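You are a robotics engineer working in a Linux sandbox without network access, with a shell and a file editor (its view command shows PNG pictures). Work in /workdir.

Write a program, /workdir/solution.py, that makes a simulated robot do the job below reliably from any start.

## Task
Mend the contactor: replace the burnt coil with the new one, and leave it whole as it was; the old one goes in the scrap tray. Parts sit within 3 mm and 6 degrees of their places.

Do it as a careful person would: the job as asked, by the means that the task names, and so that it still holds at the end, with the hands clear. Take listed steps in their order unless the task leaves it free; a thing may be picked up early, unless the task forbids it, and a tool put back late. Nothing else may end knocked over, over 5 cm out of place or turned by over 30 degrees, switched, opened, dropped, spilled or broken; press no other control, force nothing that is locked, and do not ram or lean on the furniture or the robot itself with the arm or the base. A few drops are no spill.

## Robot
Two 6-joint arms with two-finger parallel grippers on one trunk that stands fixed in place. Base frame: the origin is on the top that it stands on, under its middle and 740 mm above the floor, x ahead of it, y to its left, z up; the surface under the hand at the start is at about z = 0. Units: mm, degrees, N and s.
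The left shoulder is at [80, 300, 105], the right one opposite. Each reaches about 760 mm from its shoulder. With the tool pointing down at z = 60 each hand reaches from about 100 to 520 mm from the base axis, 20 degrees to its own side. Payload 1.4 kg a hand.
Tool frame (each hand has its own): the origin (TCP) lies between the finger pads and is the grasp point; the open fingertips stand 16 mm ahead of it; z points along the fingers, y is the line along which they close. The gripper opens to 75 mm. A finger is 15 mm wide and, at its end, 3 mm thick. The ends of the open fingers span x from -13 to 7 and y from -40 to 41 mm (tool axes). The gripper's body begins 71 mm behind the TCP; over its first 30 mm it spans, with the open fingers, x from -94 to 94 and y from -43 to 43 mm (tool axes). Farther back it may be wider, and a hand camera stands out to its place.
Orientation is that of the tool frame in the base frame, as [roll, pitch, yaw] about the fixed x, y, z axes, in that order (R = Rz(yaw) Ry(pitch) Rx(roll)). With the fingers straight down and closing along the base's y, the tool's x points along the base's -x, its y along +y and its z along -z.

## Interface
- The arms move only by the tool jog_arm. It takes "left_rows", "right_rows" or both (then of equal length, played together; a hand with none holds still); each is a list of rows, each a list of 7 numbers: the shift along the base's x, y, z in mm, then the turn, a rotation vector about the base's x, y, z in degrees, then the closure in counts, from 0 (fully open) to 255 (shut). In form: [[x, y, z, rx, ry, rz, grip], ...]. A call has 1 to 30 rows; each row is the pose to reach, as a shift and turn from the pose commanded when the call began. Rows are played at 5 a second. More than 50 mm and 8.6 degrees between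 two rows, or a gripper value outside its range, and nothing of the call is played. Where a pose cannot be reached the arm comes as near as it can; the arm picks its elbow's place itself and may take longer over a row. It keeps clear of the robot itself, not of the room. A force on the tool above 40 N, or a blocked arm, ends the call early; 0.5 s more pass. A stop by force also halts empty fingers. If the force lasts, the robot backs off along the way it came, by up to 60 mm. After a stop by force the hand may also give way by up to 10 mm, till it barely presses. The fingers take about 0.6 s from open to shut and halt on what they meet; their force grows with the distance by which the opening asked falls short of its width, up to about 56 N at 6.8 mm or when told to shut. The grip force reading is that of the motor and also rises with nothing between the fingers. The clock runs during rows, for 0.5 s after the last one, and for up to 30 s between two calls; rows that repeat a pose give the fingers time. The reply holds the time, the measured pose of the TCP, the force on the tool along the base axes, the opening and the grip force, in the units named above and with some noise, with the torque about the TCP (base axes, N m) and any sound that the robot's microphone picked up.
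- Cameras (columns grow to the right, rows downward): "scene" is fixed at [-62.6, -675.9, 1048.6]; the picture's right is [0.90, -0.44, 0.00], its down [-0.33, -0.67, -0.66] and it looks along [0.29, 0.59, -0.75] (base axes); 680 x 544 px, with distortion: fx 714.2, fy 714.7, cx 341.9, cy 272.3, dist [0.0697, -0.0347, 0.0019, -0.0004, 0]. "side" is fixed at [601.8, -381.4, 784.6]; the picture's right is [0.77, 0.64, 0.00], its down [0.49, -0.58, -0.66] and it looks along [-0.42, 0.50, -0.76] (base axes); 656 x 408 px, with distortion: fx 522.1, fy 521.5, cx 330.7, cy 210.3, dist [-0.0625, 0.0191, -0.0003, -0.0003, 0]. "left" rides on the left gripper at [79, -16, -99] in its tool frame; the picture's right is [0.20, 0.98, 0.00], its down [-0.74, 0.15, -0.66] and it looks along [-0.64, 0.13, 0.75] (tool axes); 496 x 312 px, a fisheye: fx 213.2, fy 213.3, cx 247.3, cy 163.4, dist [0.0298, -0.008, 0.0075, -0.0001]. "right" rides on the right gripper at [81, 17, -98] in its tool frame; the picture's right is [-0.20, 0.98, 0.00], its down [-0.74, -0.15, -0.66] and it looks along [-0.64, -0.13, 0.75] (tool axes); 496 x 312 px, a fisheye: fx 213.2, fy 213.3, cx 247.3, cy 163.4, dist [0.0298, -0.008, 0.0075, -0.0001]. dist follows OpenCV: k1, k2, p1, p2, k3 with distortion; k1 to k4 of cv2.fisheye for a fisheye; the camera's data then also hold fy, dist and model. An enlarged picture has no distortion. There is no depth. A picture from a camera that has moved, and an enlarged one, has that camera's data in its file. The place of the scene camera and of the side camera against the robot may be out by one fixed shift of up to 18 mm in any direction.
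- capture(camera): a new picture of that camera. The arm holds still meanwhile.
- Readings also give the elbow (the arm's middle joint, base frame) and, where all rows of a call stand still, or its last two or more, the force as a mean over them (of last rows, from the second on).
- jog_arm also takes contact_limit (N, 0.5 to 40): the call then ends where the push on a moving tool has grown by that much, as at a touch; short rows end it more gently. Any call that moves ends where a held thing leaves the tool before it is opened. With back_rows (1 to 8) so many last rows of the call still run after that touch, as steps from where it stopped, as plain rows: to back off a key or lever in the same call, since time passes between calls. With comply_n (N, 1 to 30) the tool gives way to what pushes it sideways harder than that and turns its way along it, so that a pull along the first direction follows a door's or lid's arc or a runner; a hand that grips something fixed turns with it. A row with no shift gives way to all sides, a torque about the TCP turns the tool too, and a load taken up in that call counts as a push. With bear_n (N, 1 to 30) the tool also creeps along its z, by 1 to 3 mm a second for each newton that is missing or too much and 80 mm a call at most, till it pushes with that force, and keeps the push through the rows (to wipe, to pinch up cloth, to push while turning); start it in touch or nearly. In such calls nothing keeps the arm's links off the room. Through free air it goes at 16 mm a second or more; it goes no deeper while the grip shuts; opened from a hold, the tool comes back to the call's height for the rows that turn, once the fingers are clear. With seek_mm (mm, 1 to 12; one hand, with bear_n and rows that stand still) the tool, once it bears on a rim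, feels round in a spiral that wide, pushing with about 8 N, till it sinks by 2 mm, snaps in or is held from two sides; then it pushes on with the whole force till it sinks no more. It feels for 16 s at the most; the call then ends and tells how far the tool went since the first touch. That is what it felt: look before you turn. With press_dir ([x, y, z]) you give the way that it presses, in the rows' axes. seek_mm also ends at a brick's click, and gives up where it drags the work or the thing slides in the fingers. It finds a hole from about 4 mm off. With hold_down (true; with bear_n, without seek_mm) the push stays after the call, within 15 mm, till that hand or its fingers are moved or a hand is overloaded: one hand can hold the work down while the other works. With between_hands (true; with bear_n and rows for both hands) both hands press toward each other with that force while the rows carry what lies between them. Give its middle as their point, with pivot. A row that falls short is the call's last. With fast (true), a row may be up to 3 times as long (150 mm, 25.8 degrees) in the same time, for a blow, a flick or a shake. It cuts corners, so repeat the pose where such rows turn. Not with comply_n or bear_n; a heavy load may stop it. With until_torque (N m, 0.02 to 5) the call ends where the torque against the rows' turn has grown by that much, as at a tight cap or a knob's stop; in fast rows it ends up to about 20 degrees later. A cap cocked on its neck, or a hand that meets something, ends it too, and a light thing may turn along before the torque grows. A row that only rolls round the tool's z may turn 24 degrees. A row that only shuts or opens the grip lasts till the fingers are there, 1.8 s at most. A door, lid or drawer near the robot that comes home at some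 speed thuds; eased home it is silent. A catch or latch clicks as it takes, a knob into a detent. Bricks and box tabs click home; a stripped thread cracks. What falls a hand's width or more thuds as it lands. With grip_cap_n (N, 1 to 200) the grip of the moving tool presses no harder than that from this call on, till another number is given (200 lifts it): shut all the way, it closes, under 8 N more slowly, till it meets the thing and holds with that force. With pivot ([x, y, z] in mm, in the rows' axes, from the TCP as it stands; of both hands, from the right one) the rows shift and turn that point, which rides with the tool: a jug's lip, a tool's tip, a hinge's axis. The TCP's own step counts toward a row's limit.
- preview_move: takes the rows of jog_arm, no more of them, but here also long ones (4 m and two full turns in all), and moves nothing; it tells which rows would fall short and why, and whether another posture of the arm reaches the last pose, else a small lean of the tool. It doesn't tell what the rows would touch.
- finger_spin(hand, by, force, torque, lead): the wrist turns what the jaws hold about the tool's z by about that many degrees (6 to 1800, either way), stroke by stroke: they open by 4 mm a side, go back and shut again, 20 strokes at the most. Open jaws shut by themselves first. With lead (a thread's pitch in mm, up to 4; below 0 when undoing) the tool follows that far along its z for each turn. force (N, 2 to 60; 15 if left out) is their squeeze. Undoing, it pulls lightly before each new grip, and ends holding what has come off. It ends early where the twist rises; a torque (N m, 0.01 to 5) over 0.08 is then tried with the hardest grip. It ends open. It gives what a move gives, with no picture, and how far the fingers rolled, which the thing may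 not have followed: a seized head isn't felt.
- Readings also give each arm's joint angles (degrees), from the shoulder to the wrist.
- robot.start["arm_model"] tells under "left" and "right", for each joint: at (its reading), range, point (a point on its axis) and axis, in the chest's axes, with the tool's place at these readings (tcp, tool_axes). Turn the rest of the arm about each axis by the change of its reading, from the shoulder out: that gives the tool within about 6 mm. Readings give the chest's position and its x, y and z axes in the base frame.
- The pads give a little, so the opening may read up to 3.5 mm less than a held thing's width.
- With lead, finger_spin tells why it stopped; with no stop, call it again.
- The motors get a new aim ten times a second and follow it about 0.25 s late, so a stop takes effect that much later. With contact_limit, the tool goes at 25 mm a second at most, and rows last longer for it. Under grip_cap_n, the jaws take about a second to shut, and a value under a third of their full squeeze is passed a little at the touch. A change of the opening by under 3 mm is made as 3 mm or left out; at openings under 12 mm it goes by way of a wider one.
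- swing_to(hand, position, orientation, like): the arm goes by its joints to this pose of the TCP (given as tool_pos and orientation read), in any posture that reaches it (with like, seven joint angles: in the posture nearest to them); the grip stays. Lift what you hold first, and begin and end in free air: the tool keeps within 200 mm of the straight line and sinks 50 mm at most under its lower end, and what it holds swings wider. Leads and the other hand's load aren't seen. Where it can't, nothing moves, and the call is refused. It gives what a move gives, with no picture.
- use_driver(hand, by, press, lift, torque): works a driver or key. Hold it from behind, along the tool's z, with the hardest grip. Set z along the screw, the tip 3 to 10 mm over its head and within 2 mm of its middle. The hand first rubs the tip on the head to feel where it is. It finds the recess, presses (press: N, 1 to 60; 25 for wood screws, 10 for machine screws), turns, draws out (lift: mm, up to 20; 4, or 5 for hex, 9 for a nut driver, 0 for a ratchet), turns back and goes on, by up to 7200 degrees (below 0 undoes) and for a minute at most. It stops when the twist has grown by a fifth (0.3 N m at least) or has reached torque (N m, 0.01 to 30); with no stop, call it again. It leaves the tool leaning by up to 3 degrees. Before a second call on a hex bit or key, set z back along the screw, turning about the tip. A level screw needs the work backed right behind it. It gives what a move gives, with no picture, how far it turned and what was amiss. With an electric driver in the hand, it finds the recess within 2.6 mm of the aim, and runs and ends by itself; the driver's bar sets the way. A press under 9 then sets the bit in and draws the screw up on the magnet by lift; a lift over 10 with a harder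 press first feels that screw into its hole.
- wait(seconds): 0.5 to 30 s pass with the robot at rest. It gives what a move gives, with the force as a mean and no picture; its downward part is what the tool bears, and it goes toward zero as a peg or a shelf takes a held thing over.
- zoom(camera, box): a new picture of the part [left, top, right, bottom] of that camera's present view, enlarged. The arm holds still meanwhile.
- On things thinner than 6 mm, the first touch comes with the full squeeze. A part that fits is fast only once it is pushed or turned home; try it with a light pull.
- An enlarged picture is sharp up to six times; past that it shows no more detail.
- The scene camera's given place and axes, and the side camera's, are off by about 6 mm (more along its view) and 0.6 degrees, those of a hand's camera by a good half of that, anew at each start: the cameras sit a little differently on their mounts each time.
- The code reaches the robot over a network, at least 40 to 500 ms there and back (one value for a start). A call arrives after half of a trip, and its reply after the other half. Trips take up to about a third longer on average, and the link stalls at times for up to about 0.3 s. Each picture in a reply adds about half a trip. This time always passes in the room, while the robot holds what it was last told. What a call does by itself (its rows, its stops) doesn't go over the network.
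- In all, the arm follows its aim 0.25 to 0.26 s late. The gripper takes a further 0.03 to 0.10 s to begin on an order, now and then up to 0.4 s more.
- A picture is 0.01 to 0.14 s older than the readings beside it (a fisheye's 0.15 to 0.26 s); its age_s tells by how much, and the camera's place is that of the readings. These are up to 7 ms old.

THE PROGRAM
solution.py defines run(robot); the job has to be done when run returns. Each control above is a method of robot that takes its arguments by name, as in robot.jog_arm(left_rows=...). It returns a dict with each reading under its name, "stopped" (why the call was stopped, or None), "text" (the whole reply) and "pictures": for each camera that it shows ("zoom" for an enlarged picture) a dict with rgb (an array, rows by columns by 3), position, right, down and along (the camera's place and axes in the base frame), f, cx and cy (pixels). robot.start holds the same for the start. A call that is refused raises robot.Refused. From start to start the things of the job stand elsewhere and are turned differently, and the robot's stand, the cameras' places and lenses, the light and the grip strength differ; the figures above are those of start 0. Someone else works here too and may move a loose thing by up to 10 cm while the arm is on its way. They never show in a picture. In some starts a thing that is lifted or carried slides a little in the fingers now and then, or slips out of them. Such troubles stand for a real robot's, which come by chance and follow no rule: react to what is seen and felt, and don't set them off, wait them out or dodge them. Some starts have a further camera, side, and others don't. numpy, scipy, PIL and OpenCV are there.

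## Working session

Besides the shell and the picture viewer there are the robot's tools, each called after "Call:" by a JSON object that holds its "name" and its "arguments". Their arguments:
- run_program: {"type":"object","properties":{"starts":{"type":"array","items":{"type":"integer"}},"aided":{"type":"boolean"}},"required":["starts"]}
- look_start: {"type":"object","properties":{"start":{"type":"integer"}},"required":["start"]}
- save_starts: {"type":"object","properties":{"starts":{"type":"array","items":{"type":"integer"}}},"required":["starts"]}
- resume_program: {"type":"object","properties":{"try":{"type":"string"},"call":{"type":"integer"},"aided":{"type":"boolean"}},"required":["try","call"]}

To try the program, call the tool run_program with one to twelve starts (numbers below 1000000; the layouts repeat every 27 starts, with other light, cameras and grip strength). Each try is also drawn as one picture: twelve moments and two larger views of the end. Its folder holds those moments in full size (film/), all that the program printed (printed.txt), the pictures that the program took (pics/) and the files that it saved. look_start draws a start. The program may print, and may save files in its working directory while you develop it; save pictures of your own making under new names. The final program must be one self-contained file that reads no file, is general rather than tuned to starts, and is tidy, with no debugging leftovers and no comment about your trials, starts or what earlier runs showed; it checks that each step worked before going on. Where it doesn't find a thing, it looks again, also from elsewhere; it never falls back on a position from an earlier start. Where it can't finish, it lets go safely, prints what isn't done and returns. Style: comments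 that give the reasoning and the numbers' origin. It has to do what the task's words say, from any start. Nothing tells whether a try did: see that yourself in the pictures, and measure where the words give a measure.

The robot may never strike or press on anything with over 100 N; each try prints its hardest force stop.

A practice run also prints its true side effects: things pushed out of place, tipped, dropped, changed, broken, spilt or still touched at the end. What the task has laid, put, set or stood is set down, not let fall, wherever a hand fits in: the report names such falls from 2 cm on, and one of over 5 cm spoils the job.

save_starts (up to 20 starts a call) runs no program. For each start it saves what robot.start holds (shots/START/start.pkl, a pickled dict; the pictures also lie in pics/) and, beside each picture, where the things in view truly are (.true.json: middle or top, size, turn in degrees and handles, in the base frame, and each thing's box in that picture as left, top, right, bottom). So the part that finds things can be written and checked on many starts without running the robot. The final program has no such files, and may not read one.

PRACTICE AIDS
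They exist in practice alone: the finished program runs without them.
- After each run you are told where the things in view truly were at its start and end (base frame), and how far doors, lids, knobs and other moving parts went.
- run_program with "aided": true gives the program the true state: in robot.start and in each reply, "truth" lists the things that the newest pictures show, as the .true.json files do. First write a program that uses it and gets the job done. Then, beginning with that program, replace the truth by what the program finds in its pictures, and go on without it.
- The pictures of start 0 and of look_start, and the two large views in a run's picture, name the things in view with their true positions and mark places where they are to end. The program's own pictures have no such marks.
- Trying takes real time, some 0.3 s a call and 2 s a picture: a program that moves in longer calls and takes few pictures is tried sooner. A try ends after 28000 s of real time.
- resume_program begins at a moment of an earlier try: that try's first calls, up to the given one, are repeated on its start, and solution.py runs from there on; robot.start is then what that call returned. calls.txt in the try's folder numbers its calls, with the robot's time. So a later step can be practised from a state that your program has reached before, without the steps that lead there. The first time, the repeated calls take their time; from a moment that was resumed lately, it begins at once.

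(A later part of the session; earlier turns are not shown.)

```bash
cd /workdir && cat src/c_vision.py src/d_kinematics.py
```

```text
# ----------------------------------------------------------------------------------------------
# Vision: a shape's edges are projected into a picture and drawn to the edges found there.
# ----------------------------------------------------------------------------------------------

class View:
    """A picture without distortion; T is the camera's pose, as well as it is known."""

    def __init__(self, picture, scale=1.0):
        self.rgb, self.f = cv2.resize(picture["rgb"], None, fx=scale, fy=scale, interpolation=cv2.INTER_AREA), scale * picture["f"]
        self.centre = (np.array([picture["cx"], picture["cy"]]) + 0.5) * scale - 0.5
        axes = np.array([picture["right"], picture["down"], picture["along"]]).T
        self.T = pose(Rotation.from_matrix(axes).as_matrix(), picture["position"])
        self.smooth = cv2.GaussianBlur(self.rgb.astype(np.float32), (0, 0), 0.7)

    def pixels(self, X):
        return X[..., :2] / np.maximum(X[..., 2:], 1e-3) * self.f + self.centre

    def rays(self, uv):
        return np.c_[(uv - self.centre) / self.f, np.ones(len(uv))]

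    def inside(self, uv, border=3):
        return ((uv > border) & (uv < np.array(self.rgb.shape[1::-1]) - 1 - border)).all(-1)

    def on_level(self, uv, z):
        """Where these pixels' rays cross the height z."""
        rays = self.rays(np.asarray(uv, float)) @ self.T[:3, :3].T
        return self.T[:3, 3] + rays * ((z - self.T[2, 3]) / np.minimum(rays[:, 2:], -1e-3))


class WideView(View):
    """A hand camera's whole picture, through its fisheye lens."""

    def __init__(self, picture):
        super().__init__(picture)
        self.dist = picture["dist"]

    def pixels(self, X):
        r = np.linalg.norm(X[..., :2], axis=-1, keepdims=True) + 1e-9
        angle = np.minimum(np.arctan2(r, X[..., 2:]), 1.5)
        return X[..., :2] / r * self.radius(angle) + self.centre

    def radius(self, angle):
        return self.f * angle * np.polyval([*self.dist[::-1], 1], angle ** 2)

    def rays(self, uv):
        angles, r = np.linspace(0, 1.5, 100), np.linalg.norm(uv - self.centre, axis=1)[:, None] + 1e-9
        return np.c_[(uv - self.centre) / r * np.tan(np.interp(r, self.radius(angles), angles)), np.ones(len(uv))]

    def shows(self, X):
        """The lens's round picture ends about 65 degrees from its axis, and is poor beyond 60."""
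        return self.inside(self.pixels(X)) & (X[..., 2] > 0.5 * np.linalg.norm(X, axis=-1))

    def box_for(self, X):
        """The box to enlarge so that these points show, as far as they lie within the lens's angle.

        An enlargement is the undistorted square round the box's corners, which towards the lens's rim is
        much wider than the box. So the box's sides are moved till its corners span just the points.
        """
        def sides(span):
            (left, top), (right, bottom), (x, y) = *span, span.mean(0)
            uv = self.pixels(np.array([(left, y, 1), (x, top, 1), (right, y, 1), (x, bottom, 1)]))
            return uv[range(4), [0, 1, 0, 1]].reshape(2, 2)
        flat = X[:, :2] / np.maximum(X[:, 2:], 1e-3)
        flat /= np.maximum(np.linalg.norm(flat, axis=1)[:, None] / np.tan(np.radians(60)), 1)
        wanted = sides(np.array([flat.min(0), flat.max(0)])) + [[-5], [5]]
        box, limit = wanted.copy(), np.array(self.rgb.shape[1::-1])
        for _ in range(20):
            corners = self.rays(np.array([(u, v) for u in box[:, 0] for v in box[:, 1]]))[:, :2]
            box += 0.4 * (wanted - sides(np.array([corners.min(0), corners.max(0)])))
            low = np.clip(np.minimum(box[0], box.mean(0) - 12), 0, limit - 24)
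            box = np.array([low, np.clip(box[1], low + 24, limit)])
        return [int(round(v)) for v in box.ravel()]


def trace(scene, rays):
    """Depth, colour, normal and index of what each ray meets; scene lists (shape, pose in the camera)."""
    depth, normal = np.full(len(rays), np.inf), np.zeros((len(rays), 3))
    colour, which = np.tile(np.array(MAT, float), (len(rays), 1)), np.full(len(rays), -1)
    for k, (shape, T) in enumerate(scene):
        corners = apply(T, shape.hull)
        near = np.arange(len(rays))
        if corners[:, 2].min() > 1:
            flat = corners[:, :2] / corners[:, 2:]
            near = np.flatnonzero(((rays[:, :2] >= flat.min(0)) & (rays[:, :2] <= flat.max(0))).all(1))
        if len(near) and corners[:, 2].max() > 1:
            d, c, n = shape.cast(inv(T)[:3, 3], rays[near] @ T[:3, :3])
            first = d < depth[near]
            i = near[first]
            depth[i], colour[i], normal[i], which[i] = d[first], c[first], n[first] @ T[:3, :3].T, k
    return depth, colour, normal, which


def hue(colour):
    """Colour without its brightness; the added 30 keeps the grain of dark pixels out of it."""
    return (colour + 10) / (colour.sum(-1, keepdims=True) + 30)


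class Edges:
    """The edge points of a shape that a view should show, with the colours due on their two sides."""

    def __init__(self, view, shape, T, others=()):
        scene = [(shape, T), *others]
        X, along = shape.outline(T)
        uv = view.pixels(X)
        tangent = view.pixels(X + 0.01 * along) - uv
        length = np.linalg.norm(tangent, axis=1)
        # An edge that points at the camera has no direction in the picture.
        i = np.flatnonzero((X[:, 2] > 20) & view.inside(uv) & (length > 0.002 * view.f / np.abs(X[:, 2])))
        i = i[trace(scene, view.rays(uv[i]))[0] > X[i, 2] - 0.35]
        normal = np.c_[-tangent[i, 1], tangent[i, 0]] / length[i, None]
        a, b = (trace(scene, view.rays(uv[i] + s * 0.8 * normal)) for s in (-1, 1))
        # It shows only where colour, facing or depth differ across it.
        real = ((np.abs(a[1] - b[1]).max(1) > 1) | (np.linalg.norm(a[2] - b[2], axis=1) > 0.9)
                | (np.abs(np.minimum(a[0], 1e4) - np.minimum(b[0], 1e4)) > 5))
        self.view, self.X, self.uv, self.normal = view, X[i][real], uv[i][real], normal[real]
        before, after = a[1][real], b[1][real]
        # Shading changes brightness up to about twofold, so only a larger step has a sure sign.
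        ratio = np.log(after.sum(1) / before.sum(1))
        self.brighter = np.sign(ratio) * (np.abs(ratio) > 0.75)
        step = hue(after) - hue(before)
        self.tint = step * (np.linalg.norm(step, axis=1) > 0.07)[:, None]
        self.sure = (self.brighter != 0) | self.tint.any(1)

    def __len__(self):
        return len(self.X)

    def candidates(self, reach, count):
        """Offsets (pixels, along the normal) and weights of the best edges within reach of each point."""
        s = np.arange(-reach - 2, reach + 3.0)
        tangent = np.c_[self.normal[:, 1], -self.normal[:, 0]]
        strip = 0
        for k in (-1.5, 0, 1.5):
            at = (self.uv[:, None] + s[:, None] * self.normal[:, None] + k * tangent[:, None]).astype(np.float32)
            strip = strip + cv2.remap(self.view.smooth, at[..., 0], at[..., 1], cv2.INTER_LINEAR,
                                      borderMode=cv2.BORDER_REPLICATE) / 3
        slope = (strip[:, 2:] - strip[:, :-2]) / 2
        right = slope.sum(2) * self.brighter[:, None] >= 0
        right &= np.einsum("nsk,nk->ns", hue(strip[:, 2:]) - hue(strip[:, :-2]), self.tint) >= 0
        r = np.linalg.norm(slope, axis=2)
        a, b, c = r[:, :-2], r[:, 1:-1], r[:, 2:]
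        # 2.5 grey levels a pixel is above the grain; from 6 on, more contrast adds little weight.
        strength = np.where((b >= a) & (b > c) & (b > 2.5) & right[:, 1:-1], b, 0)
        pick = np.arange(len(r))[:, None], np.argsort(-strength, axis=1)[:, :count]
        strength = strength[pick]
        fine = 0.5 * (a - c)[pick] / np.minimum((a - 2 * b + c)[pick], -1e-6) * (strength > 0)
        return pick[1] - reach + fine, strength / (strength + 6)

    def jacobian(self, T):
        """Pixels along each normal for a small twist of the frame T."""
        X, n = self.X, self.normal
        g = self.view.f * np.c_[n / X[:, 2:], -(n * X[:, :2]).sum(1) / X[:, 2] ** 2]
        return np.c_[g @ T[:3, :3], np.radians(np.cross(X - T[:3, 3], g)) @ T[:3, :3]]


class Fit:
    """The pose T of a shape in a camera's frame, from a guess and the spread of its error.

    The spread is six standard deviations (or a 6 x 6 root of the covariance) for the shift and turn
    of the frame `about`, which is given in the shape's own frame. quality is the share of the edges
    that were found where the result puts them.
    """

    def __init__(self, view, shape, guess, spread, others=(), about=np.eye(4), wide=1):
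        root = np.diag(spread) if np.ndim(spread) == 1 else np.asarray(spread)
        frame0 = frame = guess @ about
        self.T, self.quality, self.count, self.information = guess, 0.0, 0, np.zeros((6, 6))
        for reach in [None] * wide + [8, 4]:
            edges = Edges(view, shape, frame @ inv(about), others)
            if len(edges) < 12:
                self.quality = 0.0
                return
            plain = edges.jacobian(frame)
            self.J, self.prior = plain @ root, np.linalg.solve(root, untwist(inv(frame0) @ frame))
            # Neighbouring points share their errors, so they count as 120 independent ones at most.
            self.share = min(1, 120 / len(edges))
            if reach is None:
                u = self.search(edges)
            else:
                self.offsets, self.weights = edges.candidates(reach, 3)
                u, _, weight, found = self.refine(np.zeros(6), reach / 3, 0.9)
                judged = edges.sure if edges.sure.sum() >= 30 else np.ones(len(edges), bool)
                self.quality, self.count = float((found[judged] > 0.15).mean()), len(edges)
                self.information = plain.T @ (plain * weight[:, None])
            frame = frame @ twist(root @ u)
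            self.T = frame @ inv(about)

    def refine(self, u, first, last):
        """Least squares with soft matches, whose width in pixels shrinks from first to last."""
        for width in np.geomspace(first, last, 8):
            match = self.weights * np.exp(-0.5 * ((self.offsets - (self.J @ u)[:, None]) / width) ** 2)
            total = match.sum(1)
            weight = total / (total + 0.1) * self.share / width ** 2
            aim = (match * self.offsets).sum(1) / (total + 1e-9)
            u = np.linalg.solve(self.J.T @ (self.J * weight[:, None]) + np.eye(6),
                                self.J.T @ (weight * aim) - self.prior)
        found = match.max(1)
        return u, found.sum() * self.share - 0.5 * ((u + self.prior) ** 2).sum(), weight, found

    def search(self, edges):
        """Scores many poses within the spread and refines the best, so that a near edge cannot trap the fit."""
        reach = int(np.clip(2.5 * np.linalg.norm(self.J, axis=1).max(), 6, 60))
        self.offsets, self.weights = edges.candidates(reach, 8)
        random = np.random.default_rng(0)
        trials = 1.2 * random.normal(size=(3000, 6))
        trials[0] = 0
        width, some = max(1.5, reach / 10), random.permutation(len(edges))[:300]
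        grid = np.arange(-reach - 1, reach + 2)
        table = (self.weights[some, :, None] * np.exp(-0.5 * ((grid - self.offsets[some, :, None]) / width) ** 2)).max(1)
        table[:, [0, -1]] = 0
        at = np.clip(np.rint(trials @ self.J[some].T).astype(int) + reach + 1, 0, len(grid) - 1)
        best = np.argsort(-table[np.arange(len(some)), at].sum(1))[:20]
        return max((self.refine(trials[k], width, 1.2) for k in best), key=lambda r: r[1])[0]


# ----------------------------------------------------------------------------------------------
# An arm: a turntable, three parallel joints and a two-joint wrist, so it can be solved in closed form.
# ----------------------------------------------------------------------------------------------

def signed_angle(a, b, axis):
    """The turn about the axis that takes a towards b (radians); any of them may be an array of vectors."""
    along = (a * axis).sum(-1) * (b * axis).sum(-1)
    return np.arctan2((np.cross(a, b) * axis).sum(-1), (a * b).sum(-1) - along)


def rotations(axis, angle):
    return Rotation.from_rotvec(axis * angle[:, None]).as_matrix()


class Kinematics:
    """Joint angles and tool poses in the base frame; one of them or an array at a time."""

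    def __init__(self, start, name):
        model, chest = start["arm_model"][name], np.array(start["chest position"])
        real = np.linalg.norm(model["axis"], axis=1) > 0.5  # one of the seven listed joints is a blank
        self.at, self.limits = np.array(model["at"])[real], np.array(model["range"])[real]
        self.points, axes = np.array(model["point"])[real] + chest, np.array(model["axis"])[real]
        self.axes = axes / np.linalg.norm(axes, axis=1)[:, None]
        self.tool = pose(Rotation.from_matrix(np.array(model["tool_axes"]).T).as_matrix(), model["tcp"] + chest)
        # The last two axes meet in the wrist's middle, which lies in the arm's upright plane.
        self.wrist = self.points[5] + self.axes[5] * (self.axes[5] @ (self.points[4] - self.points[5]))
        self.points[4] = self.wrist
        self.normal = self.axes[1]
        self.outward = np.cross(self.normal, (0, 0, 1))

    def links(self, q):
        """How each of the six links has moved from where the model lists it."""
        T, moves = np.eye(4), []
        for point, axis, angle in zip(self.points, self.axes, np.radians(np.atleast_2d(q) - self.at).T):
            step = np.tile(np.eye(4), (len(angle), 1, 1))
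            step[:, :3, :3] = rotations(axis, angle)
            step[:, :3, 3] = point - step[:, :3, :3] @ point
            T = T @ step
            moves.append(T)
        return moves

    def forward(self, q):
        return (self.links(q)[-1] @ self.tool).reshape(np.shape(q)[:-1] + (4, 4))

    def joints(self, tools):
        """Joint angles, nan where too far. Two more rounds take out what the model's rounded figures leave."""
        aims = wanted = np.reshape(tools, (-1, 4, 4))
        for _ in range(2):
            q = self.solve(aims)
            near = ~np.isnan(q).any(1)
            aims = aims.copy()
            if near.any():
                aims[near] = aims[near] @ np.linalg.inv(self.forward(q[near])) @ wanted[near]
        return self.solve(aims).reshape(np.shape(tools)[:-2] + (6,))

    def solve(self, tools):
        up, foot = np.array([0.0, 0, 1]), self.points[0]
        R = tools[:, :3, :3] @ self.tool[:3, :3].T
        wrist = tools[:, :3, 3] + R @ (self.wrist - self.tool[:3, 3])
        swing = signed_angle(self.wrist - foot, wrist - foot, up)
        back = rotations(up, -swing)
        R, level = back @ R, np.einsum("nij,nj->ni", back, wrist - foot) + foot
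        roll_axis = R @ self.axes[5]
        tip = signed_angle(self.axes[5], roll_axis, self.normal)
        tipped = rotations(self.normal, tip)
        yaw_axis = tipped @ self.axes[4]
        yaw = signed_angle(tipped @ self.axes[5], roll_axis, yaw_axis)
        roll = signed_angle(rotations(yaw_axis, yaw) @ tipped @ self.axes[4], R @ self.axes[4], roll_axis)

        def flat(v):
            """In the arm's plane, as a complex number whose angle grows with the parallel joints."""
            return v @ self.outward - 1j * v[..., 2]
        upper, fore = flat(self.points[2] - self.points[1]), flat(self.points[3] - self.points[2])
        reach = flat(level - tipped @ (self.wrist - self.points[3]) - self.points[1])
        with np.errstate(invalid="ignore"):
            bend = np.arccos((abs(reach) ** 2 - abs(upper) ** 2 - abs(fore) ** 2) / (2 * abs(upper) * abs(fore)))
            elbow = bend - np.angle(fore / upper)
            shoulder = np.angle(reach / (upper + fore * np.exp(1j * elbow)))
        return self.at + np.degrees(np.c_[swing * self.axes[0, 2], shoulder, elbow, tip - shoulder - elbow, yaw, roll])
```

```bash
cd /workdir && cat src/e_hand.py src/f_bench.py
```

```text
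# ----------------------------------------------------------------------------------------------
# A hand. Its readings are off by up to a centimetre and some degrees, so every sight of a known
# thing feeds a Kalman filter that holds the errors of the arm's foot, its joints and its tool.
# ----------------------------------------------------------------------------------------------

ERROR_SPREAD = np.r_[4, 4, 4, 1, 1, 1, [2] * 6, 3, 3, 3, 2, 2, 2]  # foot, joints, tool: 2 to 6 degrees in all
PLAY = 0.12  # degrees of backlash in a joint, which no reading shows
FRICTION = np.array([0.35, 0.5, 0.4, 0.65, 0.55, 0.55])  # degrees by which each joint trails its command
FULL_OPENING = 75.0


class Trouble(Exception):
    """A step did not go as planned; the caller looks afresh and tries again."""


def aimed(position, pitch=0.0, yaw=0.0):
    """The tool pointing down, then pitched forward and turned about the vertical."""
    return shift(*position) @ spin(0, 0, yaw) @ spin(0, 180 - pitch, 0)


class Hand:
    def __init__(self, robot, name, side):
        self.robot, self.name, self.side = robot, name, side
        self.arm = Kinematics(robot.start, name)
        self.arm.limits[2, 1] = 131  # folded further, the hand can meet its own upper arm (preview_move tells so)
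        self.note(robot.start)
        self.command, self.grip = self.read, 0
        self.lens = WideView(robot.start["pictures"][name])
        self.listed_mount = self.mount = inv(self.read) @ self.lens.T
        self.error, self.doubt, self.q_seen = np.zeros(18), np.diag(ERROR_SPREAD ** 2.0), self.q
        self.lead, self.sag = FRICTION.copy(), np.zeros(6)
        self.mat = np.array(MAT, float)  # the mat's colour to this camera
        self.load, self.hold = None, None  # the part that it holds, and that part's pose in the tool's frame

    def note(self, reply):
        turn = Rotation.from_euler("xyz", reply[self.name + "_orientation"], degrees=True)
        self.read = pose(turn.as_matrix(), reply[self.name + "_tool_pos"])
        self.q = self.arm.joints(self.read)
        self.width = reply[self.name + "_grip_width"]
        self.force = np.array(reply[self.name + "_contact_force"])

    # -- where it truly is

    def tool_at(self, q, error=None):
        error = self.error if error is None else error
        return twist(error[:6]) @ self.arm.forward(q + error[6:12]) @ twist(error[12:])

    def joints_for(self, tools):
        return self.arm.joints(inv(twist(self.error[:6])) @ tools @ inv(twist(self.error[12:]))) - self.error[6:12]

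    def slack(self, q):
        """Degrees to the nearest joint limit; negative where out of reach."""
        room = np.minimum(q - self.arm.limits[:, 0], self.arm.limits[:, 1] - q)
        return np.nan_to_num(room.min(-1), nan=-90)

    @property
    def tool(self):
        return self.tool_at(self.q)

    @property
    def camera(self):
        return self.tool @ self.mount

    # -- seeing

    def zoom(self, points):
        """An enlarged view of these points of the room, no finer than the shapes are known: 4 pixels a mm."""
        X = apply(inv(self.camera), points)
        picture = self.robot.zoom(camera=self.name, box=self.lens.box_for(X))["pictures"]["zoom"]
        return self.placed(View(picture, np.clip(4 * X[:, 2].mean() / picture["f"], 0.3, 1)))

    def faces(self, point):
        return bool(self.lens.shows(apply(inv(self.camera), point)))

    def capture(self):
        view = self.placed(WideView(self.robot.capture(camera=self.name)["pictures"][self.name]))
        colours = view.smooth[:view.rgb.shape[0] // 2].reshape(-1, 3)  # the near half, where the mat prevails
        bluish = colours[(colours[:, 2] > 1.2 * colours[:, 0]) & (colours[:, 2] > 50)]
        if len(bluish) > 0.15 * len(colours):
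            self.mat = np.median(bluish, axis=0)
        return view

    def placed(self, view):
        """Takes the reading that comes with a picture, and gives the picture its true place."""
        self.read = view.T @ inv(self.listed_mount)
        self.q = self.arm.joints(self.read)
        # What the filter leaves out (backlash, flex) grows with the way that a joint has gone.
        way = np.abs(self.q - self.q_seen)
        self.doubt[6:12, 6:12] += np.diag(PLAY ** 2 + (0.012 * way) ** 2)
        view.T, self.q_seen = self.camera, self.q
        return view

    def find_mount(self):
        """The camera sits about 3 mm and 0.4 degrees off its listed place; the open fingers show where."""
        fingers = finger_shape(self.width)
        view = self.zoom(apply(self.tool, fingers.points))
        fit = Fit(view, fingers, inv(self.listed_mount), [3, 3, 3, 0.4, 0.4, 0.4], about=self.listed_mount)
        if fit.quality > 0.35:
            self.mount = inv(fit.T)
        return fit.quality > 0.35

    def in_front(self):
        """Fingers and load, as they stand before the camera."""
        scene = [(finger_shape(round(self.width)), inv(self.mount))]
        return scene + ([(self.load.shape, inv(self.mount) @ self.hold)] if self.load else [])

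    def measure(self, view, shape, T, freedom, others):
        """Fits a shape that should stand at T, give or take its freedom (six spreads, in the room's axes)."""
        about = inv(T) @ shift(*apply(T, shape.middle))
        guess = inv(self.camera) @ T
        J = np.array([untwist(inv(guess @ about) @ inv(self.tool_at(self.q, self.error + step) @ self.mount) @ T @ about)
                      for step in 0.01 * np.eye(18)]).T / 0.01
        spread = J @ self.doubt @ J.T + np.diag(np.square(freedom))
        scene = self.in_front() + [(other, inv(self.camera) @ place) for other, place in others]
        far = np.sqrt(np.trace(spread[:3, :3])) > 4
        fit = Fit(view, shape, guess, np.linalg.cholesky(spread), scene, about, wide=1 + far)
        gain = self.doubt @ J.T @ np.linalg.inv(spread)
        fit.error = self.error + gain @ untwist(inv(guess @ about) @ fit.T @ about)
        fit.doubt = self.doubt - gain @ (spread - np.linalg.inv(np.linalg.inv(spread) + fit.information)) @ gain.T
        fit.place = self.tool_at(self.q, fit.error) @ self.mount @ fit.T
        return fit

    def believe(self, fit):
        self.error, self.doubt = fit.error, (fit.doubt + fit.doubt.T) / 2

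    def anchor(self, move):
        """Moves the hand's idea of the room along the table, and leaves that much open till the next sight."""
        self.error[:6] = untwist(move @ twist(self.error[:6]))
        self.doubt[:6, :6] += np.diag(np.square([15, 15, 0, 0, 0, 2]))

    # -- moving

    def play(self, poses, **options):
        """Sends these poses (as the readings count them) as rows. Returns why it was stopped, if it was."""
        steps = np.vstack([line(a, b, 45, 8) for a, b in zip([self.command, *poses], poses)])
        for first in range(0, len(steps), 30):
            batch = steps[first:first + 30]
            rows = [[*map(float, between(self.command, T)), self.grip] for T in batch]
            self.reply = self.robot.jog_arm(**{self.name + "_rows": rows}, **options)
            self.note(self.reply)
            stop = self.reply["stopped"] or ("out of reach" if "out of reach" in self.reply["text"] else None)
            self.command = self.read if stop else batch[-1]
            if stop:
                return stop
        return None

    def follow(self, path, pace):
        """Goes through these joint angles at `pace` mm a row.

        Each joint's command runs ahead by its friction, and comes back at the end: the joint then rests
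        in the middle of its dead band, where it does not creep.
        """
        corners = np.vstack([self.q, path])
        tools = self.arm.forward(corners)
        way = np.r_[0, np.cumsum([max(size(d[:3]), 4 * size(d[3:]), 1e-6) for d in map(between, tools, tools[1:])])]
        count = int(np.ceil(1.3 * way[-1] / pace))
        k = np.arange(count + 1) / count
        eased = way[-1] * (k - 0.12 * np.sin(2 * np.pi * k))
        rows = np.array([np.interp(eased, way, joint) for joint in corners.T]).T
        sense = np.sign(np.diff(rows, axis=0)) * (np.ptp(corners, axis=0) > 0.07)
        led = rows[1:] + self.lead * sense
        stop = self.play(self.arm.forward(np.vstack([led, led[-1], led[-1], rows[-1]]) + self.sag))
        if stop:
            raise Trouble(stop)
        self.sense, self.aim = sense[-1], rows[-1]

    def straight(self, goal, pace=8.0):
        """Goes along a straight line to a true pose; returns by how much it fell short."""
        path = self.joints_for(line(self.tool, goal))
        if self.slack(path).min() < -1:
            raise Trouble("out of reach")
        self.follow(path, pace)
        return between(self.tool, goal)

    def nudge(self, goal, point):
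        """A small move that must be exact at this point of the room.

        Each joint that moves comes to rest some 0.15 degrees off by chance. So only those are moved that
        leave the least error to be expected, with height and tilt counting less than the place.
        """
        weight = 1 / np.array([0.4, 0.4, 1.2, 1.0, 1.0, 0.7])

        def change(T):
            return weight * untwist(shift(*-point) @ T @ inv(self.tool) @ shift(*point))

        def outcome(joints):
            step = np.linalg.lstsq(J * joints, wanted, rcond=1e-6)[0]
            return size(wanted - J @ step) ** 2 + size(0.15 * J * joints) ** 2, list(step)
        J, wanted = np.array([change(T) for T in self.tool_at(self.q + 0.01 * np.eye(6))]).T / 0.01, change(goal)
        if size(wanted / weight) > 9:
            return self.straight(goal, pace=5)
        self.follow([self.q + min(outcome(joints) for joints in product((0, 1), repeat=6) if any(joints))[1]], pace=4)
        return between(self.tool, goal)

    def learn(self):
        """After a move in free air: what is left over corrects the friction and the sag that are allowed for."""
        miss = np.clip(self.aim - self.q, -0.5, 0.5)
        self.sag += 0.2 * miss * np.abs(self.sense) + 0.8 * (self.aim - self.q - miss)  # more than that is no chance
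        self.lead = np.clip(self.lead + 0.2 * miss * self.sense, 0.3 * FRICTION, 3 * FRICTION)

    def relax(self):
        """Takes the command back to where the tool is, so that it no longer pushes."""
        self.play([self.arm.forward(self.q + self.sag)])

    def open(self, width=FULL_OPENING):
        self.grip, self.load = int(round(255 * (1 - min(width / FULL_OPENING, 1)))), None
        self.play([self.command] * 2)

    def shut(self, force):
        self.grip = 255
        self.play([self.command] * 6, grip_cap_n=force)


# ----------------------------------------------------------------------------------------------
# The bench: what stands where, and how things are found on it.
# ----------------------------------------------------------------------------------------------

CELL = 4  # mm; the chart of the table covers what the hands can reach and the leaflet behind it
CELLS = np.stack(np.meshgrid(np.arange(70, 760, CELL), np.arange(-620, 620, CELL), [0.0], indexing="ij"), -1)[:, :, 0]
FIXED = (0.05, 0.05, 0.05, 0.02, 0.02, 0.02)  # freedom of the bolted base, in mm and degrees
SEATED = (1.5, 1.5, 1.5, 2, 2, 3)
STANDING = (4, 4, 0.7, 0.7, 0.7, 5)
LOOSE = (6, 6, 0.5, 0.3, 0.3, 8)
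ASKEW = (5, 5, 5, 7, 7, 8)
GOOD, FAIR, SURE = 0.45, 0.55, 0.7  # a true fit finds 70 to 99 % of the edges; a shape in a wrong lie can still find 60 %
PAD = np.array([-4.0, 0, 6])  # the middle of the pads' outer part, in the tool's frame


class Thing:
    """Something on the table. Unless it is known, its pose T is only a guess; in a hand it has none."""

    def __init__(self, name, shape, T=None, bulk=None):
        self.name, self.shape, self.T, self.known = name, shape, T, T is not None
        self.bulk = bulk or [solid for solid in shape.solids if np.ptp(solid.points, axis=0).min() > 1]
        self.rests = [shift(-shape.middle[0], -shape.middle[1], 0)]  # how it may lie, its middle over the origin
        self.radius = size(shape.high - shape.low) / 2

    def put_at(self, T, known=True):
        self.T, self.known = T, known

    def distance(self, points):
        """No more than each point's distance from the thing, and negative inside it."""
        local = apply(inv(self.T), points)
        gap = np.maximum(self.shape.low - local, local - self.shape.high).max(-1)
        near = gap < 70
        if near.any():
            gap[near] = np.min([solid.distance(local[near]) for solid in self.bulk], axis=0)
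        return gap

    @property
    def middle(self):
        return apply(self.T, self.shape.middle)

    @property
    def heights(self):
        return apply(self.T, self.shape.hull)[:, 2]

    def grounded(self, turn):
        """The pose with this orientation that touches the table, its middle over the origin."""
        T = pose(turn[:3, :3]) @ shift(*-self.shape.middle)
        return raised(T, -apply(T, self.shape.hull)[:, 2].min())


Hold = namedtuple("Hold", "turn width height cost")  # the fingers' turn about a part's z, and where their pads go


class Part(Thing):
    """A loose part.

    seat is the height of its foot in the contactor, and entry how far above that it meets its guides.
    It is best gripped with the hand pitched forward by pitch. It is as good as before when turned by symmetry.
    """

    def __init__(self, name, shape, seat, entry, holds, pitch, force=60, symmetry=180):
        hull = Solid(shape.hull, MAT, outlined=False)
        super().__init__(name, shape, bulk=[hull])
        self.seat, self.entry, self.force, self.symmetry = seat, entry, force, symmetry
        self.round = not shape.solids
        ways = []
        for hold, back, tilt in product(holds, (0, 180), range(-180, 180, 5)):
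            grasp = aimed((0, 0, hold.height), tilt, hold.turn + back) @ shift(*-PAD)
            fingers = apply(grasp, finger_points(hold.width + 1))
            if all(solid.distance(fingers).min() > -0.5 for solid in shape.solids):
                ways.append((grasp, hold.width, hold.cost + abs(tilt - pitch) / 10))
        self.grasps, self.widths, self.awkward = map(np.array, zip(*ways))
        steps = [np.linspace(a, b, int((b - a) / 10) + 2) for a, b in zip(shape.low, shape.high)]
        grid = np.stack(np.meshgrid(*steps), -1).reshape(-1, 3)
        self.skin = np.vstack([shape.hull, grid[(hull.distance(grid) < 1) & (hull.distance(grid) > -6)]])
        # It can lie on each face of its hull that its middle stands over. The spring's two ends are alike.
        for normal, offset in zip(hull.planes[:, :3], hull.planes[:, 3]):
            under = shape.middle - (normal @ shape.middle + offset) * normal
            if np.sort(hull.planes @ np.r_[under, 1])[-2] < -0.8 and -0.99 < normal[2] < (0.99 if self.round else 2):
                turn = Rotation.align_vectors([(0, 0, -1), (1, 0.3, 0)], [normal, (1, 0.3, 0.1)], weights=[1e6, 1])[0]
                self.rests.append(self.grounded(turn.as_matrix()))

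    def like(self, T, other):
        """The pose T, turned about the part's axis to the other's heading as far as that leaves the part the same."""
        turn = heading(inv(T) @ other)
        return T @ spin(0, 0, turn if self.round else self.symmetry * round(turn / self.symmetry))

    def toppling(self, lie):
        """Slants from which it drops onto this lie when let go: 0.65 of the way to where it would fall over."""
        corners = apply(lie, self.shape.hull)
        foot, height = corners[corners[:, 2] < 0.1], apply(lie, self.shape.middle)[2]
        ways = [v / size(v) for v in np.vstack([lie[:3, :3].T, -lie[:3, :3].T]) * (1, 1, 0) if size(v) > 0.8]
        return [self.grounded(spin(*0.65 * np.degrees(np.arctan2((foot @ v).max(), height)) * np.cross((0, 0, 1), v)) @ lie)
                for v in ways]


def unlike(seen, colour):
    """0 for pixels of this colour, 1 for clearly different ones. Shade counts for little, hue for much."""
    shade = np.log((seen.sum(-1) + 30) / (np.sum(colour, -1) + 30))
    return 1 - np.exp(-((hue(seen) - hue(np.asarray(colour, float))) ** 2).sum(-1) / 0.07 ** 2 - (shade / 0.9) ** 2)


def patches(mask, least=4):
    """The connected patches of a mask of the chart that are so many cells wide, each as the points of its cells."""
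    count, labels = cv2.connectedComponents(cv2.morphologyEx(mask.astype(np.uint8), cv2.MORPH_OPEN, np.ones((least, least))))
    return [CELLS[labels == k] for k in range(1, count)]


def box_about(centre, radius, height):
    return np.array([(centre[0] + radius * np.cos(a), centre[1] + radius * np.sin(a), z)
                     for a in np.radians(np.arange(0, 360, 45)) for z in (0, height)])


class Bench:
    def __init__(self):
        # Entries: the core's top is 26 mm over the coil's seat, the coil's ring 3 mm high, the carrier's
        # middle leg 14 mm long and the cover's guide walls 40 mm high. The pads' heights keep the fingertips
        # over the base's rim and the coil's ring. The wrist can only lift the cover clear when pitched by
        # 20 degrees or more. The costly holds are for a part that has fallen over. A harder squeeze than
        # 20 N can shoot the round spring out of the fingers.
        coil = [Hold(0, 46, 19.5, 0), Hold(90, 38, 19.5, 0)]
        self.old = Part("burnt coil", OLD_COIL, 20, 26, coil, 20)
        self.new = Part("new coil", NEW_COIL, 20, 26, coil, 20)
        self.spring = Part("spring", SPRING, 48, 3, [Hold(turn, 30, 17, 0) for turn in range(0, 180, 15)], 15, 20, 15)
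        self.carrier = Part("carrier", CARRIER, 54, 14, [Hold(0, 40, 31, 0), Hold(90, 62, 14, 5)], 15, symmetry=360)
        self.cover = Part("cover", COVER, 24, 40, [Hold(0, 56, 55, 0), Hold(90, 45, 80, 5)], 20, symmetry=360)
        self.parts = [self.old, self.new, self.spring, self.carrier, self.cover]
        self.base, self.tray = Thing("base", BASE), Thing("scrap tray", TRAY)
        # The chart gives the leaflet's place to about 15 mm, so it gets that much more room.
        self.leaflet = Thing("leaflet", Shape([Solid(LEAFLET.hull * (1.15, 1.07, 1.02), WHITE, False)]))
        self.stand = Thing("robot", STAND, np.eye(4))
        self.things = [self.base, self.tray, self.leaflet, self.stand, *self.parts]
        self.clutter = []  # whatever else stands on the table
        self.sights = []  # wide views, each with the hand's mat colour and what that hand had before its camera
        self.bare = np.zeros(CELLS.shape[:2], bool)

    def seat(self, part):
        return self.base.T @ shift(0, 0, part.seat)

    def standing(self, but=None):
        return [thing for thing in self.things + self.clutter if thing.T is not None and thing is not but]

    def scene(self, but=None):
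        return [(thing.shape, thing.T) for thing in self.things if thing.known and thing is not but]

    def clearance(self, points, but=None):
        return np.min([thing.distance(points) for thing in self.standing(but)], axis=0)

    # -- the chart

    def glance(self, hand):
        self.sights.append((hand.capture(), hand.mat, hand.in_front()))

    def colours(self, view, mat, height=0):
        """The colour that a view shows at each cell, in the light that makes the mat look as listed."""
        X = apply(inv(view.T), CELLS + (0, 0, height))
        uv = view.pixels(X).astype(np.float32)
        return cv2.remap(view.smooth, uv[..., 0], uv[..., 1], cv2.INTER_LINEAR) * (MAT / mat), view.shows(X), X

    def yellow_patches(self, height):
        """Yellow things in the newest sight, as they would lie at this height."""
        seen, shown, _ = self.colours(*self.sights[-1][:2], height)
        yellow = shown & (seen[..., 1] > 1.7 * seen[..., 2] + 10) & (np.abs(seen[..., 0] / (seen[..., 1] + 1) - 1.15) < 0.3)
        return patches(cv2.morphologyEx(yellow.astype(np.uint8), cv2.MORPH_CLOSE, np.ones((3, 3))), least=1)

    def judge(self, view, mat, in_front):
        """The cells that a sight shows as bare mat, and those that no known thing comes near hiding in it."""
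        seen, shown, X = self.colours(view, mat)
        hidden = np.zeros_like(shown)
        scene = in_front + [(shape, inv(view.T) @ T) for shape, T in self.scene()]
        hidden[shown] = trace(scene, X[shown] / X[shown][:, 2:])[3] >= 0
        like_mat = (np.linalg.norm(hue(seen) - hue(np.array(MAT)), axis=-1) < 0.04) & (seen.sum(-1) > 0.4 * sum(MAT))
        return shown & ~hidden & like_mat, shown & (cv2.dilate(hidden.astype(np.uint8), np.ones((5, 5))) == 0)

    def chart(self):
        """Marks the bare mat. Returns the middles of the patches that neither it nor a known thing accounts for."""
        self.bare, open_to_view = np.any([self.judge(*sight) for sight in self.sights], axis=0)
        # A larger patch is the table's edge, and a farther one is out of the hands' way.
        found = [patch for patch in patches(open_to_view & ~self.bare)
                 if np.ptp(patch, axis=0).max() < 260 and patch[:, 0].min() < 560]
        # What is not known is taken as 55 mm high, and as a little wider than it shows.
        self.clutter = [Thing("something", Shape([Solid(np.vstack([patch + corner for corner in box_about((0, 0), 10, 55)]),
                                                        GREY, False)]), np.eye(4)) for patch in found]
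        return [patch.mean(0) for patch in found]

    def strike_out(self, centre, radius):
        self.bare &= np.linalg.norm(CELLS[..., :2] - centre[:2], axis=-1) > radius

    def still_bare(self, hand, centre, radius):
        """Whether the mat is free there, as far as the hand can see past its load."""
        bare, open_to_view = self.judge(hand.capture(), hand.mat, hand.in_front())
        return not patches(open_to_view & ~bare & (np.linalg.norm(CELLS[..., :2] - centre[:2], axis=-1) < radius))

    def place_leaflet(self):
        """Its foot is a rectangle without bare mat inside and with much of it along the front and the ends."""
        best, middle = 0, np.array(self.bare.shape[::-1]) / 2
        depth, length = (int(side / CELL) for side in (LEAFLET.high - LEAFLET.low)[:2])
        for angle in range(-40, 41):
            M = cv2.getRotationMatrix2D(tuple(middle), -angle, 1)
            bare = cv2.warpAffine(self.bare.astype(np.float32), M, self.bare.shape[::-1])
            inner, outer = (cv2.boxFilter(bare, -1, (length + 2 * band, depth + 2 * band), normalize=False,
                                          borderType=cv2.BORDER_CONSTANT) for band in (0, 3))
            score = outer - 2 * inner
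            if score.max() > best:
                row, column = np.unravel_index(score.argmax(), score.shape)
                column, row = cv2.invertAffineTransform(M) @ (column, row, 1)
                best = score.max()
                self.leaflet.put_at(shift(*(CELLS[0, 0] + (CELL * row, CELL * column, 0))) @ spin(0, 0, angle))

    # -- single things

    def lies(self, thing, centre):
        """Lists of the ways in which a thing may lie near a point, likeliest first, each with its freedom."""
        def headed(rests, step):
            return [spin(0, 0, turn) @ rest for rest in rests for turn in range(0, 360, step)]
        yield headed(thing.rests[:1], 15), LOOSE
        if isinstance(thing, Part) and thing.T is not None:
            # It may have come down on the contactor, at any height and tilted a little.
            near = size((centre - self.base.middle)[:2]) < 150
            slants = [spin(x, y, z) @ thing.T for x, y in ((0, 0), (20, 0), (-20, 0), (0, 20), (0, -20)) for z in (-25, 0, 25)]
            yield [raised(thing.grounded(T), z) for T in slants for z in range(0, 101 if near else 1, 16)], ASKEW
            yield headed(thing.rests[1:], 20), ASKEW
            if near:
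                yield [raised(T, z) for T in headed(thing.rests, 30) for z in (20, 42, 64)], ASKEW

    def recognise(self, hand, thing, centre, reach, lists):
        """Looks for a thing within reach of a point, in these lies. Returns a fit, or None.

        Its picture in each lie is slid over a close view; the best few matches are then fitted.
        """
        n, others = 124, self.scene(but=thing)
        top = max(thing.shape.high[2], 0 if thing.T is None else thing.heights.max())
        view = hand.zoom(box_about(centre, reach + 0.7 * thing.radius, top))
        seen = cv2.resize(view.smooth, (n, n), interpolation=cv2.INTER_AREA) * (MAT / hand.mat)
        uv = (np.stack(np.meshgrid(np.arange(n), np.arange(n)), -1).reshape(-1, 2) + 0.5) * view.rgb.shape[1::-1] / n - 0.5
        rays = view.rays(uv)
        depth, behind, _, _ = trace([(shape, inv(view.T) @ T) for shape, T in others] + hand.in_front(), rays)
        # For each pixel: how high up the known thing is that it shows, and how ill that explains its colour.
        cover = view.T[2, 3] + np.minimum(depth, 1e4) * np.minimum(rays @ view.T[2, :3], -1e-3)
        unexplained = unlike(seen, behind.reshape(n, n, 3))

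        @lru_cache(maxsize=None)
        def gain(colour, height):
            return ((unexplained - unlike(seen, colour)) * (cover.reshape(n, n) < height)).astype(np.float32)

        def match(lie):
            middle = np.r_[centre[:2], apply(lie, thing.shape.middle)[2]]
            anchor = np.abs(uv - view.pixels(apply(inv(view.T), middle))).sum(1).argmin()
            places = view.on_level(uv, middle[2])
            _, colours, _, hit = trace([(thing.shape, inv(view.T) @ shift(*centre[:2], 0) @ lie)], rays)
            score = np.zeros((n, n))
            for colour in map(tuple, np.unique(colours[hit == 0], axis=0)):
                mask = ((colours == colour).all(1) & (hit == 0)).reshape(n, n).astype(np.float32)
                score += cv2.filter2D(gain(colour, round(middle[2]) + 8), -1, mask,
                                      anchor=(int(anchor % n), int(anchor // n)), borderType=cv2.BORDER_CONSTANT)
            score = np.where(np.linalg.norm(places - middle, axis=1) < reach, score.ravel(), 0)
            return score.max() * (score.max() > 0.1 * (hit == 0).sum()), shift(*places[score.argmax(), :2], 0) @ lie
        for lies, freedom in lists:
            matches = sorted(map(match, lies), key=lambda found: -found[0])[:8 if freedom is ASKEW else 4]
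            fits = [hand.measure(view, thing.shape, T, freedom, others) for score, T in matches if score > 0]
            best = max(fits, key=lambda fit: fit.quality, default=None)
            if best and best.quality > GOOD:
                close = hand.zoom(apply(best.place, thing.shape.hull))
                for _ in range(2):
                    best = hand.measure(close, thing.shape, best.place, freedom, others)
                if best.quality > SURE:
                    return best
        return None
```

```bash
cd /workdir && cat src/g_planner.py
```

```text
# ----------------------------------------------------------------------------------------------
# Planning: which hand, which grasp, where to set a part down, and the way there.
# ----------------------------------------------------------------------------------------------

FREE_AIR = 12  # mm between a hand, or its load, and anything else before it may leave its upright path
CRUISE = 48  # mm over the table in between: that clears the tray and the coils wherever they have been moved

# The upright path to a grasp: how far the hand must rise from it, empty and loaded, and how wide it can open.
Column = namedtuple("Column", "empty loaded opening")
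# Where a part may go: poses, their costs, and a test of a pose's index that is too slow to make for all.
Goals = namedtuple("Goals", "place poses costs suits", defaults=[lambda k: True])


def hand_balls(side):
    """Centres and radii of balls that fill the gripper's body, the camera on its stick and the wrist."""
    return np.array([(x, y, -86, 20) for x in (-76, -48, -20, 4) for y in (-46, -15, 15, 46)]
                    + [(30, -5 * side, -92, 12), (55, -11 * side, -95, 12), (79, -16 * side, -99, 20)]
                    + [(-44, 0, z, 45) for z in (-130, -170, -210, -250)], float)


class Planner:
    def __init__(self, bench, hands):
        self.bench, self.hands = bench, hands
        self.random = np.random.default_rng(0)
        self.whim = 0  # grows with each failure, so that the next plan is not the same again

    @property
    def spare(self):
        """A grasp is chosen with 1.5 mm and 1.5 degrees to spare, as the part never sits quite as planned."""
        return 0 if any(hand.load for hand in self.hands) else 1.5

    def room(self, points, but=None):
        """Each point's distance from the table and the things."""
        return np.minimum(self.bench.clearance(points, but), points[..., 2])

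    def body_room(self, hand, q):
        """For each posture, the least distance of hand and forearm from the things and the waiting arm."""
        balls = hand_balls(hand.side)
        forearm = carried(twist(hand.error[:6]) @ hand.arm.links(q)[2], np.linspace(*hand.arm.points[2:4], 6))
        centres = np.concatenate([carried(hand.tool_at(q), balls[:, :3]), forearm], axis=1)
        waiting = np.maximum(centres[..., 0] - 170, 220 + hand.side * centres[..., 1])
        return (np.minimum(self.room(centres), waiting) - np.r_[balls[:, 3], [50] * 6]).min(1)

    def strain(self, hand, tools):
        """What these poses cost: nearness to a joint's limit, a stretched or folded elbow, a joint turned far."""
        q = hand.joints_for(tools)
        slack, elbow = hand.slack(q), q[..., 2]
        cost = (np.maximum(10 - slack, 0) / 3 + np.maximum(60 - elbow, 0) / 8 + np.maximum(elbow - 115, 0) / 5
                + np.maximum(q[..., 0] - 55, 0) / 8 + (q[..., 5] / 60) ** 2 + ((q[..., 4] - 90) / 40) ** 2)
        cost += self.whim * self.random.random(cost.shape)
        return np.where((slack > 1.5 + self.spare) & (elbow > 15 + 4 * self.spare), cost, np.inf)

    def column(self, hand, part, T, grasp, width):
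        """The Column for this grasp of the part at T; None where it is blocked or out of reach."""
        lifts = np.arange(0, 135, 5)
        tools = np.array([raised(T @ grasp, lift) for lift in lifts])
        tools = tools[:np.cumprod(np.isfinite(self.strain(hand, tools))).sum()]
        if len(tools) < 3:
            return None
        was, part.T = part.T, T
        try:
            body = self.body_room(hand, hand.joints_for(tools))
            if body[0] < 2 + 2 * self.spare:
                return None
            shut, load = (self.room(carried(tools, points), part).min(1)
                          for points in (finger_points(round(width)), apply(inv(grasp), part.skin)))
            # 10 mm free on each side of the part, or less where something stands near.
            for opening in (round(min(width + gap, FULL_OPENING)) for gap in (20, 13, 8)):
                wide = self.room(carried(tools, finger_points(opening)), part).min(1)
                span = np.vstack([np.linspace((0, -opening / 2, 16), (0, opening / 2, 16), 9), finger_points(opening)])
                over = part.distance(carried(tools, span)).min(1)
                tops = [np.min(rooms, axis=0) >= FREE_AIR for rooms in ((body, wide, over), (body, shut, load))]
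                way = slice(0, max(top.argmax() for top in tops) + 1)
                if (all(top.any() for top in tops) and body[way].min() >= 2 + 2 * self.spare
                        and min(wide[way].min(), shut[way].min()) >= self.spare - 0.5):
                    return Column(*(lifts[top.argmax()] for top in tops), opening)
        finally:
            part.T = was
        return None

    @staticmethod
    def downward(part, T):
        """Indices of the grasps that come from above, within 55 degrees, and close about level."""
        tools = T @ part.grasps
        return np.flatnonzero((tools[:, 2, 2] < -0.57) & (np.abs(tools[:, 2, 1]) < 0.57))

    def spots(self, part):
        """Places of bare mat with room for the part and the fingers, and what each costs."""
        bench, radius = self.bench, size((part.shape.high - part.shape.low)[:2]) / 2
        bare = CELL * cv2.distanceTransform(np.pad(bench.bare, 1).astype(np.uint8), cv2.DIST_L2, 5)[1:-1, 1:-1]
        points = CELLS[::6, ::6][(bare[::6, ::6] > radius + 12) & (CELLS[::6, ::6, 0] < 520)]
        gap = bench.clearance(points + (0, 0, 4), but=part) - radius
        offset = apply(inv(bench.base.T), points)
        # Close by, but not crowded, and not where the camera hangs while a hand is in the contactor.
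        cost = (np.linalg.norm(offset, axis=1) / 60 + np.maximum(90 - gap, 0) / 10
                + 4 * ((np.abs(offset[:, 1]) < 90) & (offset[:, 0] > -220)) + np.maximum(offset[:, 0] - 30, 0) / 30)
        return points[gap > 25], cost[gap > 25]

    def goals(self, part, place, lies):
        """Goals for the part in its seat, or in one of these lies in the tray or on the table."""
        if place == "seat":
            turns = np.arange(0, 360, part.symmetry)
            # Even the round spring goes back as it was, where that is no trouble.
            return Goals(place, np.array([self.bench.seat(part) @ spin(0, 0, turn) for turn in turns]),
                         part.round * np.minimum(turns, 360 - turns) / 20)
        if place == "tray":
            points, costs = apply(self.bench.tray.T, [(0, 0, 3), (30, 0, 3), (-30, 0, 3)]), np.array([0, 3, 3])
        else:
            points, costs = self.spots(part)
        turned = np.array([spin(0, 0, turn) @ lie for lie in lies for turn in range(0, 360, 30)])
        poses = np.tile(turned, (len(points), 1, 1))
        poses[:, :3, 3] += np.repeat(points, len(turned), axis=0)
        return Goals(place, poses, np.repeat(costs, len(turned)))

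    def destination(self, hand, part, grasp, width, goals):
        """The cheapest of these goals that the hand reaches with this grasp, as (cost, pose), or None."""
        possible = np.flatnonzero(np.isfinite(goals.costs) & (goals.poses[:, 2] @ grasp[:, 2] < -0.57))
        if len(possible):
            costs = goals.costs[possible] + self.strain(hand, goals.poses[possible] @ grasp)
            for k in np.argsort(costs)[:min(np.isfinite(costs).sum(), 30)]:
                column = goals.suits(possible[k]) and self.column(hand, part, goals.poses[possible[k]], grasp, width)
                if column:
                    return costs[k] + (width + 20 - column.opening) / 4, goals.poses[possible[k]]
        return None

    def stops(self, part, rests, onward, slanted=False):
        """Goals on the table, in these rests, from which one new grasp takes the part to the onward goals."""
        finishing = [(hand, part.grasps[k], part.widths[k]) for hand in self.hands for rest in rests
                     for k in self.random.permutation(self.downward(part, rest))[:60 // len(rests)]]
        finishing = [(hand, *grip) for hand, *grip in finishing if self.destination(hand, part, *grip, onward)]
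        pairs = [(lie, rest) for rest in rests for lie in (part.toppling(rest) if slanted else [rest])]
        released, settled = (self.goals(part, "table", lies) for lies in zip(*pairs))
        strains = np.array([self.strain(hand, settled.poses @ grasp) for hand, grasp, _ in finishing]
                           + [np.full(len(settled.poses), np.inf)])

        @lru_cache(maxsize=None)
        def suits(k):
            return any(self.column(finishing[j][0], part, settled.poses[k], *finishing[j][1:])
                       for j in np.argsort(strains[:, k])[:6] if np.isfinite(strains[j, k]))
        return Goals("table", released.poses, released.costs + strains.min(0), suits)

    def stages(self, part, T, place):
        """Where a part that lies as in T may go next, best first: to its place, or to a stop on the way."""
        upright, lie = part.rests[:1], max(part.rests, key=lambda rest: rest[2, :3] @ T[2, :3])
        final = self.goals(part, place, upright)
        yield final
        if lean(T) < 45:
            if place != "table":
                yield self.stops(part, upright, final)
                yield self.goals(part, "table", upright)
            return
        # A fallen part is stood up by quarter turns, after a stop that gives it the heading for that.
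        standing = self.goals(part, "table", upright + part.toppling(upright[0]))
        yield standing
        if place == "tray":
            yield self.goals(part, place, [lie])
        if lean(T) > 135:
            standing = self.stops(part, [rest for rest in part.rests if 45 < lean(rest) < 135], standing, slanted=True)
            yield standing
        yield self.stops(part, [lie], standing)

    def taking(self, part, place):
        """The hand and grasp with which the part comes nearest to its place, as (hand, grasp, width, column)."""
        usable = self.downward(part, part.T)
        choices = sorted(((cost, hand, part.grasps[k], part.widths[k]) for hand in self.hands
                          for k, cost in zip(usable, self.strain(hand, part.T @ part.grasps[usable]) + part.awkward[usable])
                          if np.isfinite(cost)), key=lambda choice: choice[0])

        @lru_cache(maxsize=None)
        def column(k):
            return self.column(choices[k][1], part, part.T, *choices[k][2:])
        for goals in self.stages(part, part.T, place) if any(map(column, range(len(choices)))) else ():
            found = []
            for k, (cost, hand, grasp, width) in enumerate(choices[:200]):
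                end = column(k) and self.destination(hand, part, grasp, width, goals)
                if end:
                    found.append((cost + end[0] + (width + 20 - column(k).opening) / 4, k))
                if len(found) == 8:
                    break
            if found:
                k = min(found)[1]
                return *choices[k][1:], column(k)
        raise Trouble(f"no hand can get at the {part.name}")

    def leaving(self, hand, place):
        """Where the hand takes its load, as (place, pose, column)."""
        part, grasp = hand.load, inv(hand.hold)
        for goals in self.stages(part, hand.tool @ hand.hold, place):
            end = self.destination(hand, part, grasp, hand.width, goals)
            if end:
                return goals.place, end[1], self.column(hand, part, end[1], grasp, hand.width)
        raise Trouble(f"there is no place for the {part.name}")

    def route(self, hand, goal):
        """Joint angles along a free way to these; with less room to spare only where there is no other."""
        points = finger_points(round(hand.width))[::2]
        if hand.load:
            points = np.vstack([points, apply(hand.hold, hand.load.skin)])

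        def measure(q):
            tools = hand.tool_at(q)
            X = carried(tools, points)
            return tools[:, :3, 3], np.minimum(self.room(X).min(1), self.body_room(hand, q)), X[..., 2].min(1)
        ends = np.array([hand.q, goal])
        ends_at, ends_room, ends_low = measure(ends)
        for comfort in (1, 0.5, 0):
            def free(q):
                """Away from both ends the way keeps 25 mm of room, as the arm cuts corners, and its height."""
                at, room, low = measure(q)
                away = comfort * np.linalg.norm(at[:, None] - ends_at, axis=2)
                aside = comfort * np.linalg.norm((at[:, None] - ends_at)[..., :2], axis=2)
                return ((room >= np.minimum((np.minimum(ends_room, FREE_AIR) - 2 + away / 5).min(1), 10 + 15 * comfort))
                        & (low >= np.minimum((ends_low - 3 + aside).min(1), comfort * np.clip(ends_low[1] - 3, CRUISE, 100))))
            path = self.search(hand, ends, free)
            if path is not None:
                return path
        raise Trouble("no free way")

    @staticmethod
    def search(hand, ends, free):
        """A short and low path between two postures, or None.

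        Postures above and beside the direct way are the nodes of a graph. Its shortest path is checked,
        and blocked legs are struck out till one is free.
        """
        def leg(a, b):
            """1.5 degrees of a joint move the tool by about 10 mm."""
            return np.linspace(a, b, int(np.abs(b - a).max() / 1.5) + 2)[1:]
        if free(leg(*ends)).all():
            return leg(*ends)
        direct = hand.tool_at(np.linspace(*ends, 7))
        heights = np.r_[direct[:, 2, 3].min() + np.array([0, 20, 40, 60, 80, 105, 135, 170, 220]), direct[[0, -1], 2, 3] + 15]
        offsets = [(0, 0), (60, 0), (-60, 0), (0, 60), (0, -60), (-60, 100 * hand.side)]
        q = hand.joints_for(np.array([shift(x, y, z - T[2, 3]) @ T for T in direct for z in heights for x, y in offsets]))
        # At its limit the wrist stops, and the tool pitches forward instead.
        q = np.clip(np.vstack([ends, q[np.isfinite(q).all(1)]]), hand.arm.limits[:, 0] + 2, hand.arm.limits[:, 1] - 2)
        nodes = np.vstack([ends, q[free(q)]])
        at = hand.tool_at(nodes)[:, :3, 3]
        length = np.linalg.norm(at[:, None] - at, axis=2) + np.linalg.norm(nodes[:, None] - nodes, axis=2)
        # What is carried high falls far if it slips. Legs join neighbours only, so that most of them are free.
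        cost = 10 + length * (1 + (at[:, None, 2] + at[:, 2]) / 300)
        cost[length > 60 + length[0, 1] / 4] = np.inf
        checked = set()
        for _ in range(200):
            towards_goal, way = dijkstra(cost, indices=1, return_predecessors=True)[1], [0]
            if towards_goal[0] < 0:
                break
            while way[-1] != 1:
                way.append(towards_goal[way[-1]])
            for a, b in set(zip(way, way[1:])) - checked:
                if free(leg(nodes[a], nodes[b])).all():
                    checked.add((a, b))
                else:
                    cost[a, b] = cost[b, a] = np.inf
            if checked.issuperset(zip(way, way[1:])):
                return np.vstack([leg(nodes[a], nodes[b]) for a, b in zip(way, way[1:])])
        return None
```

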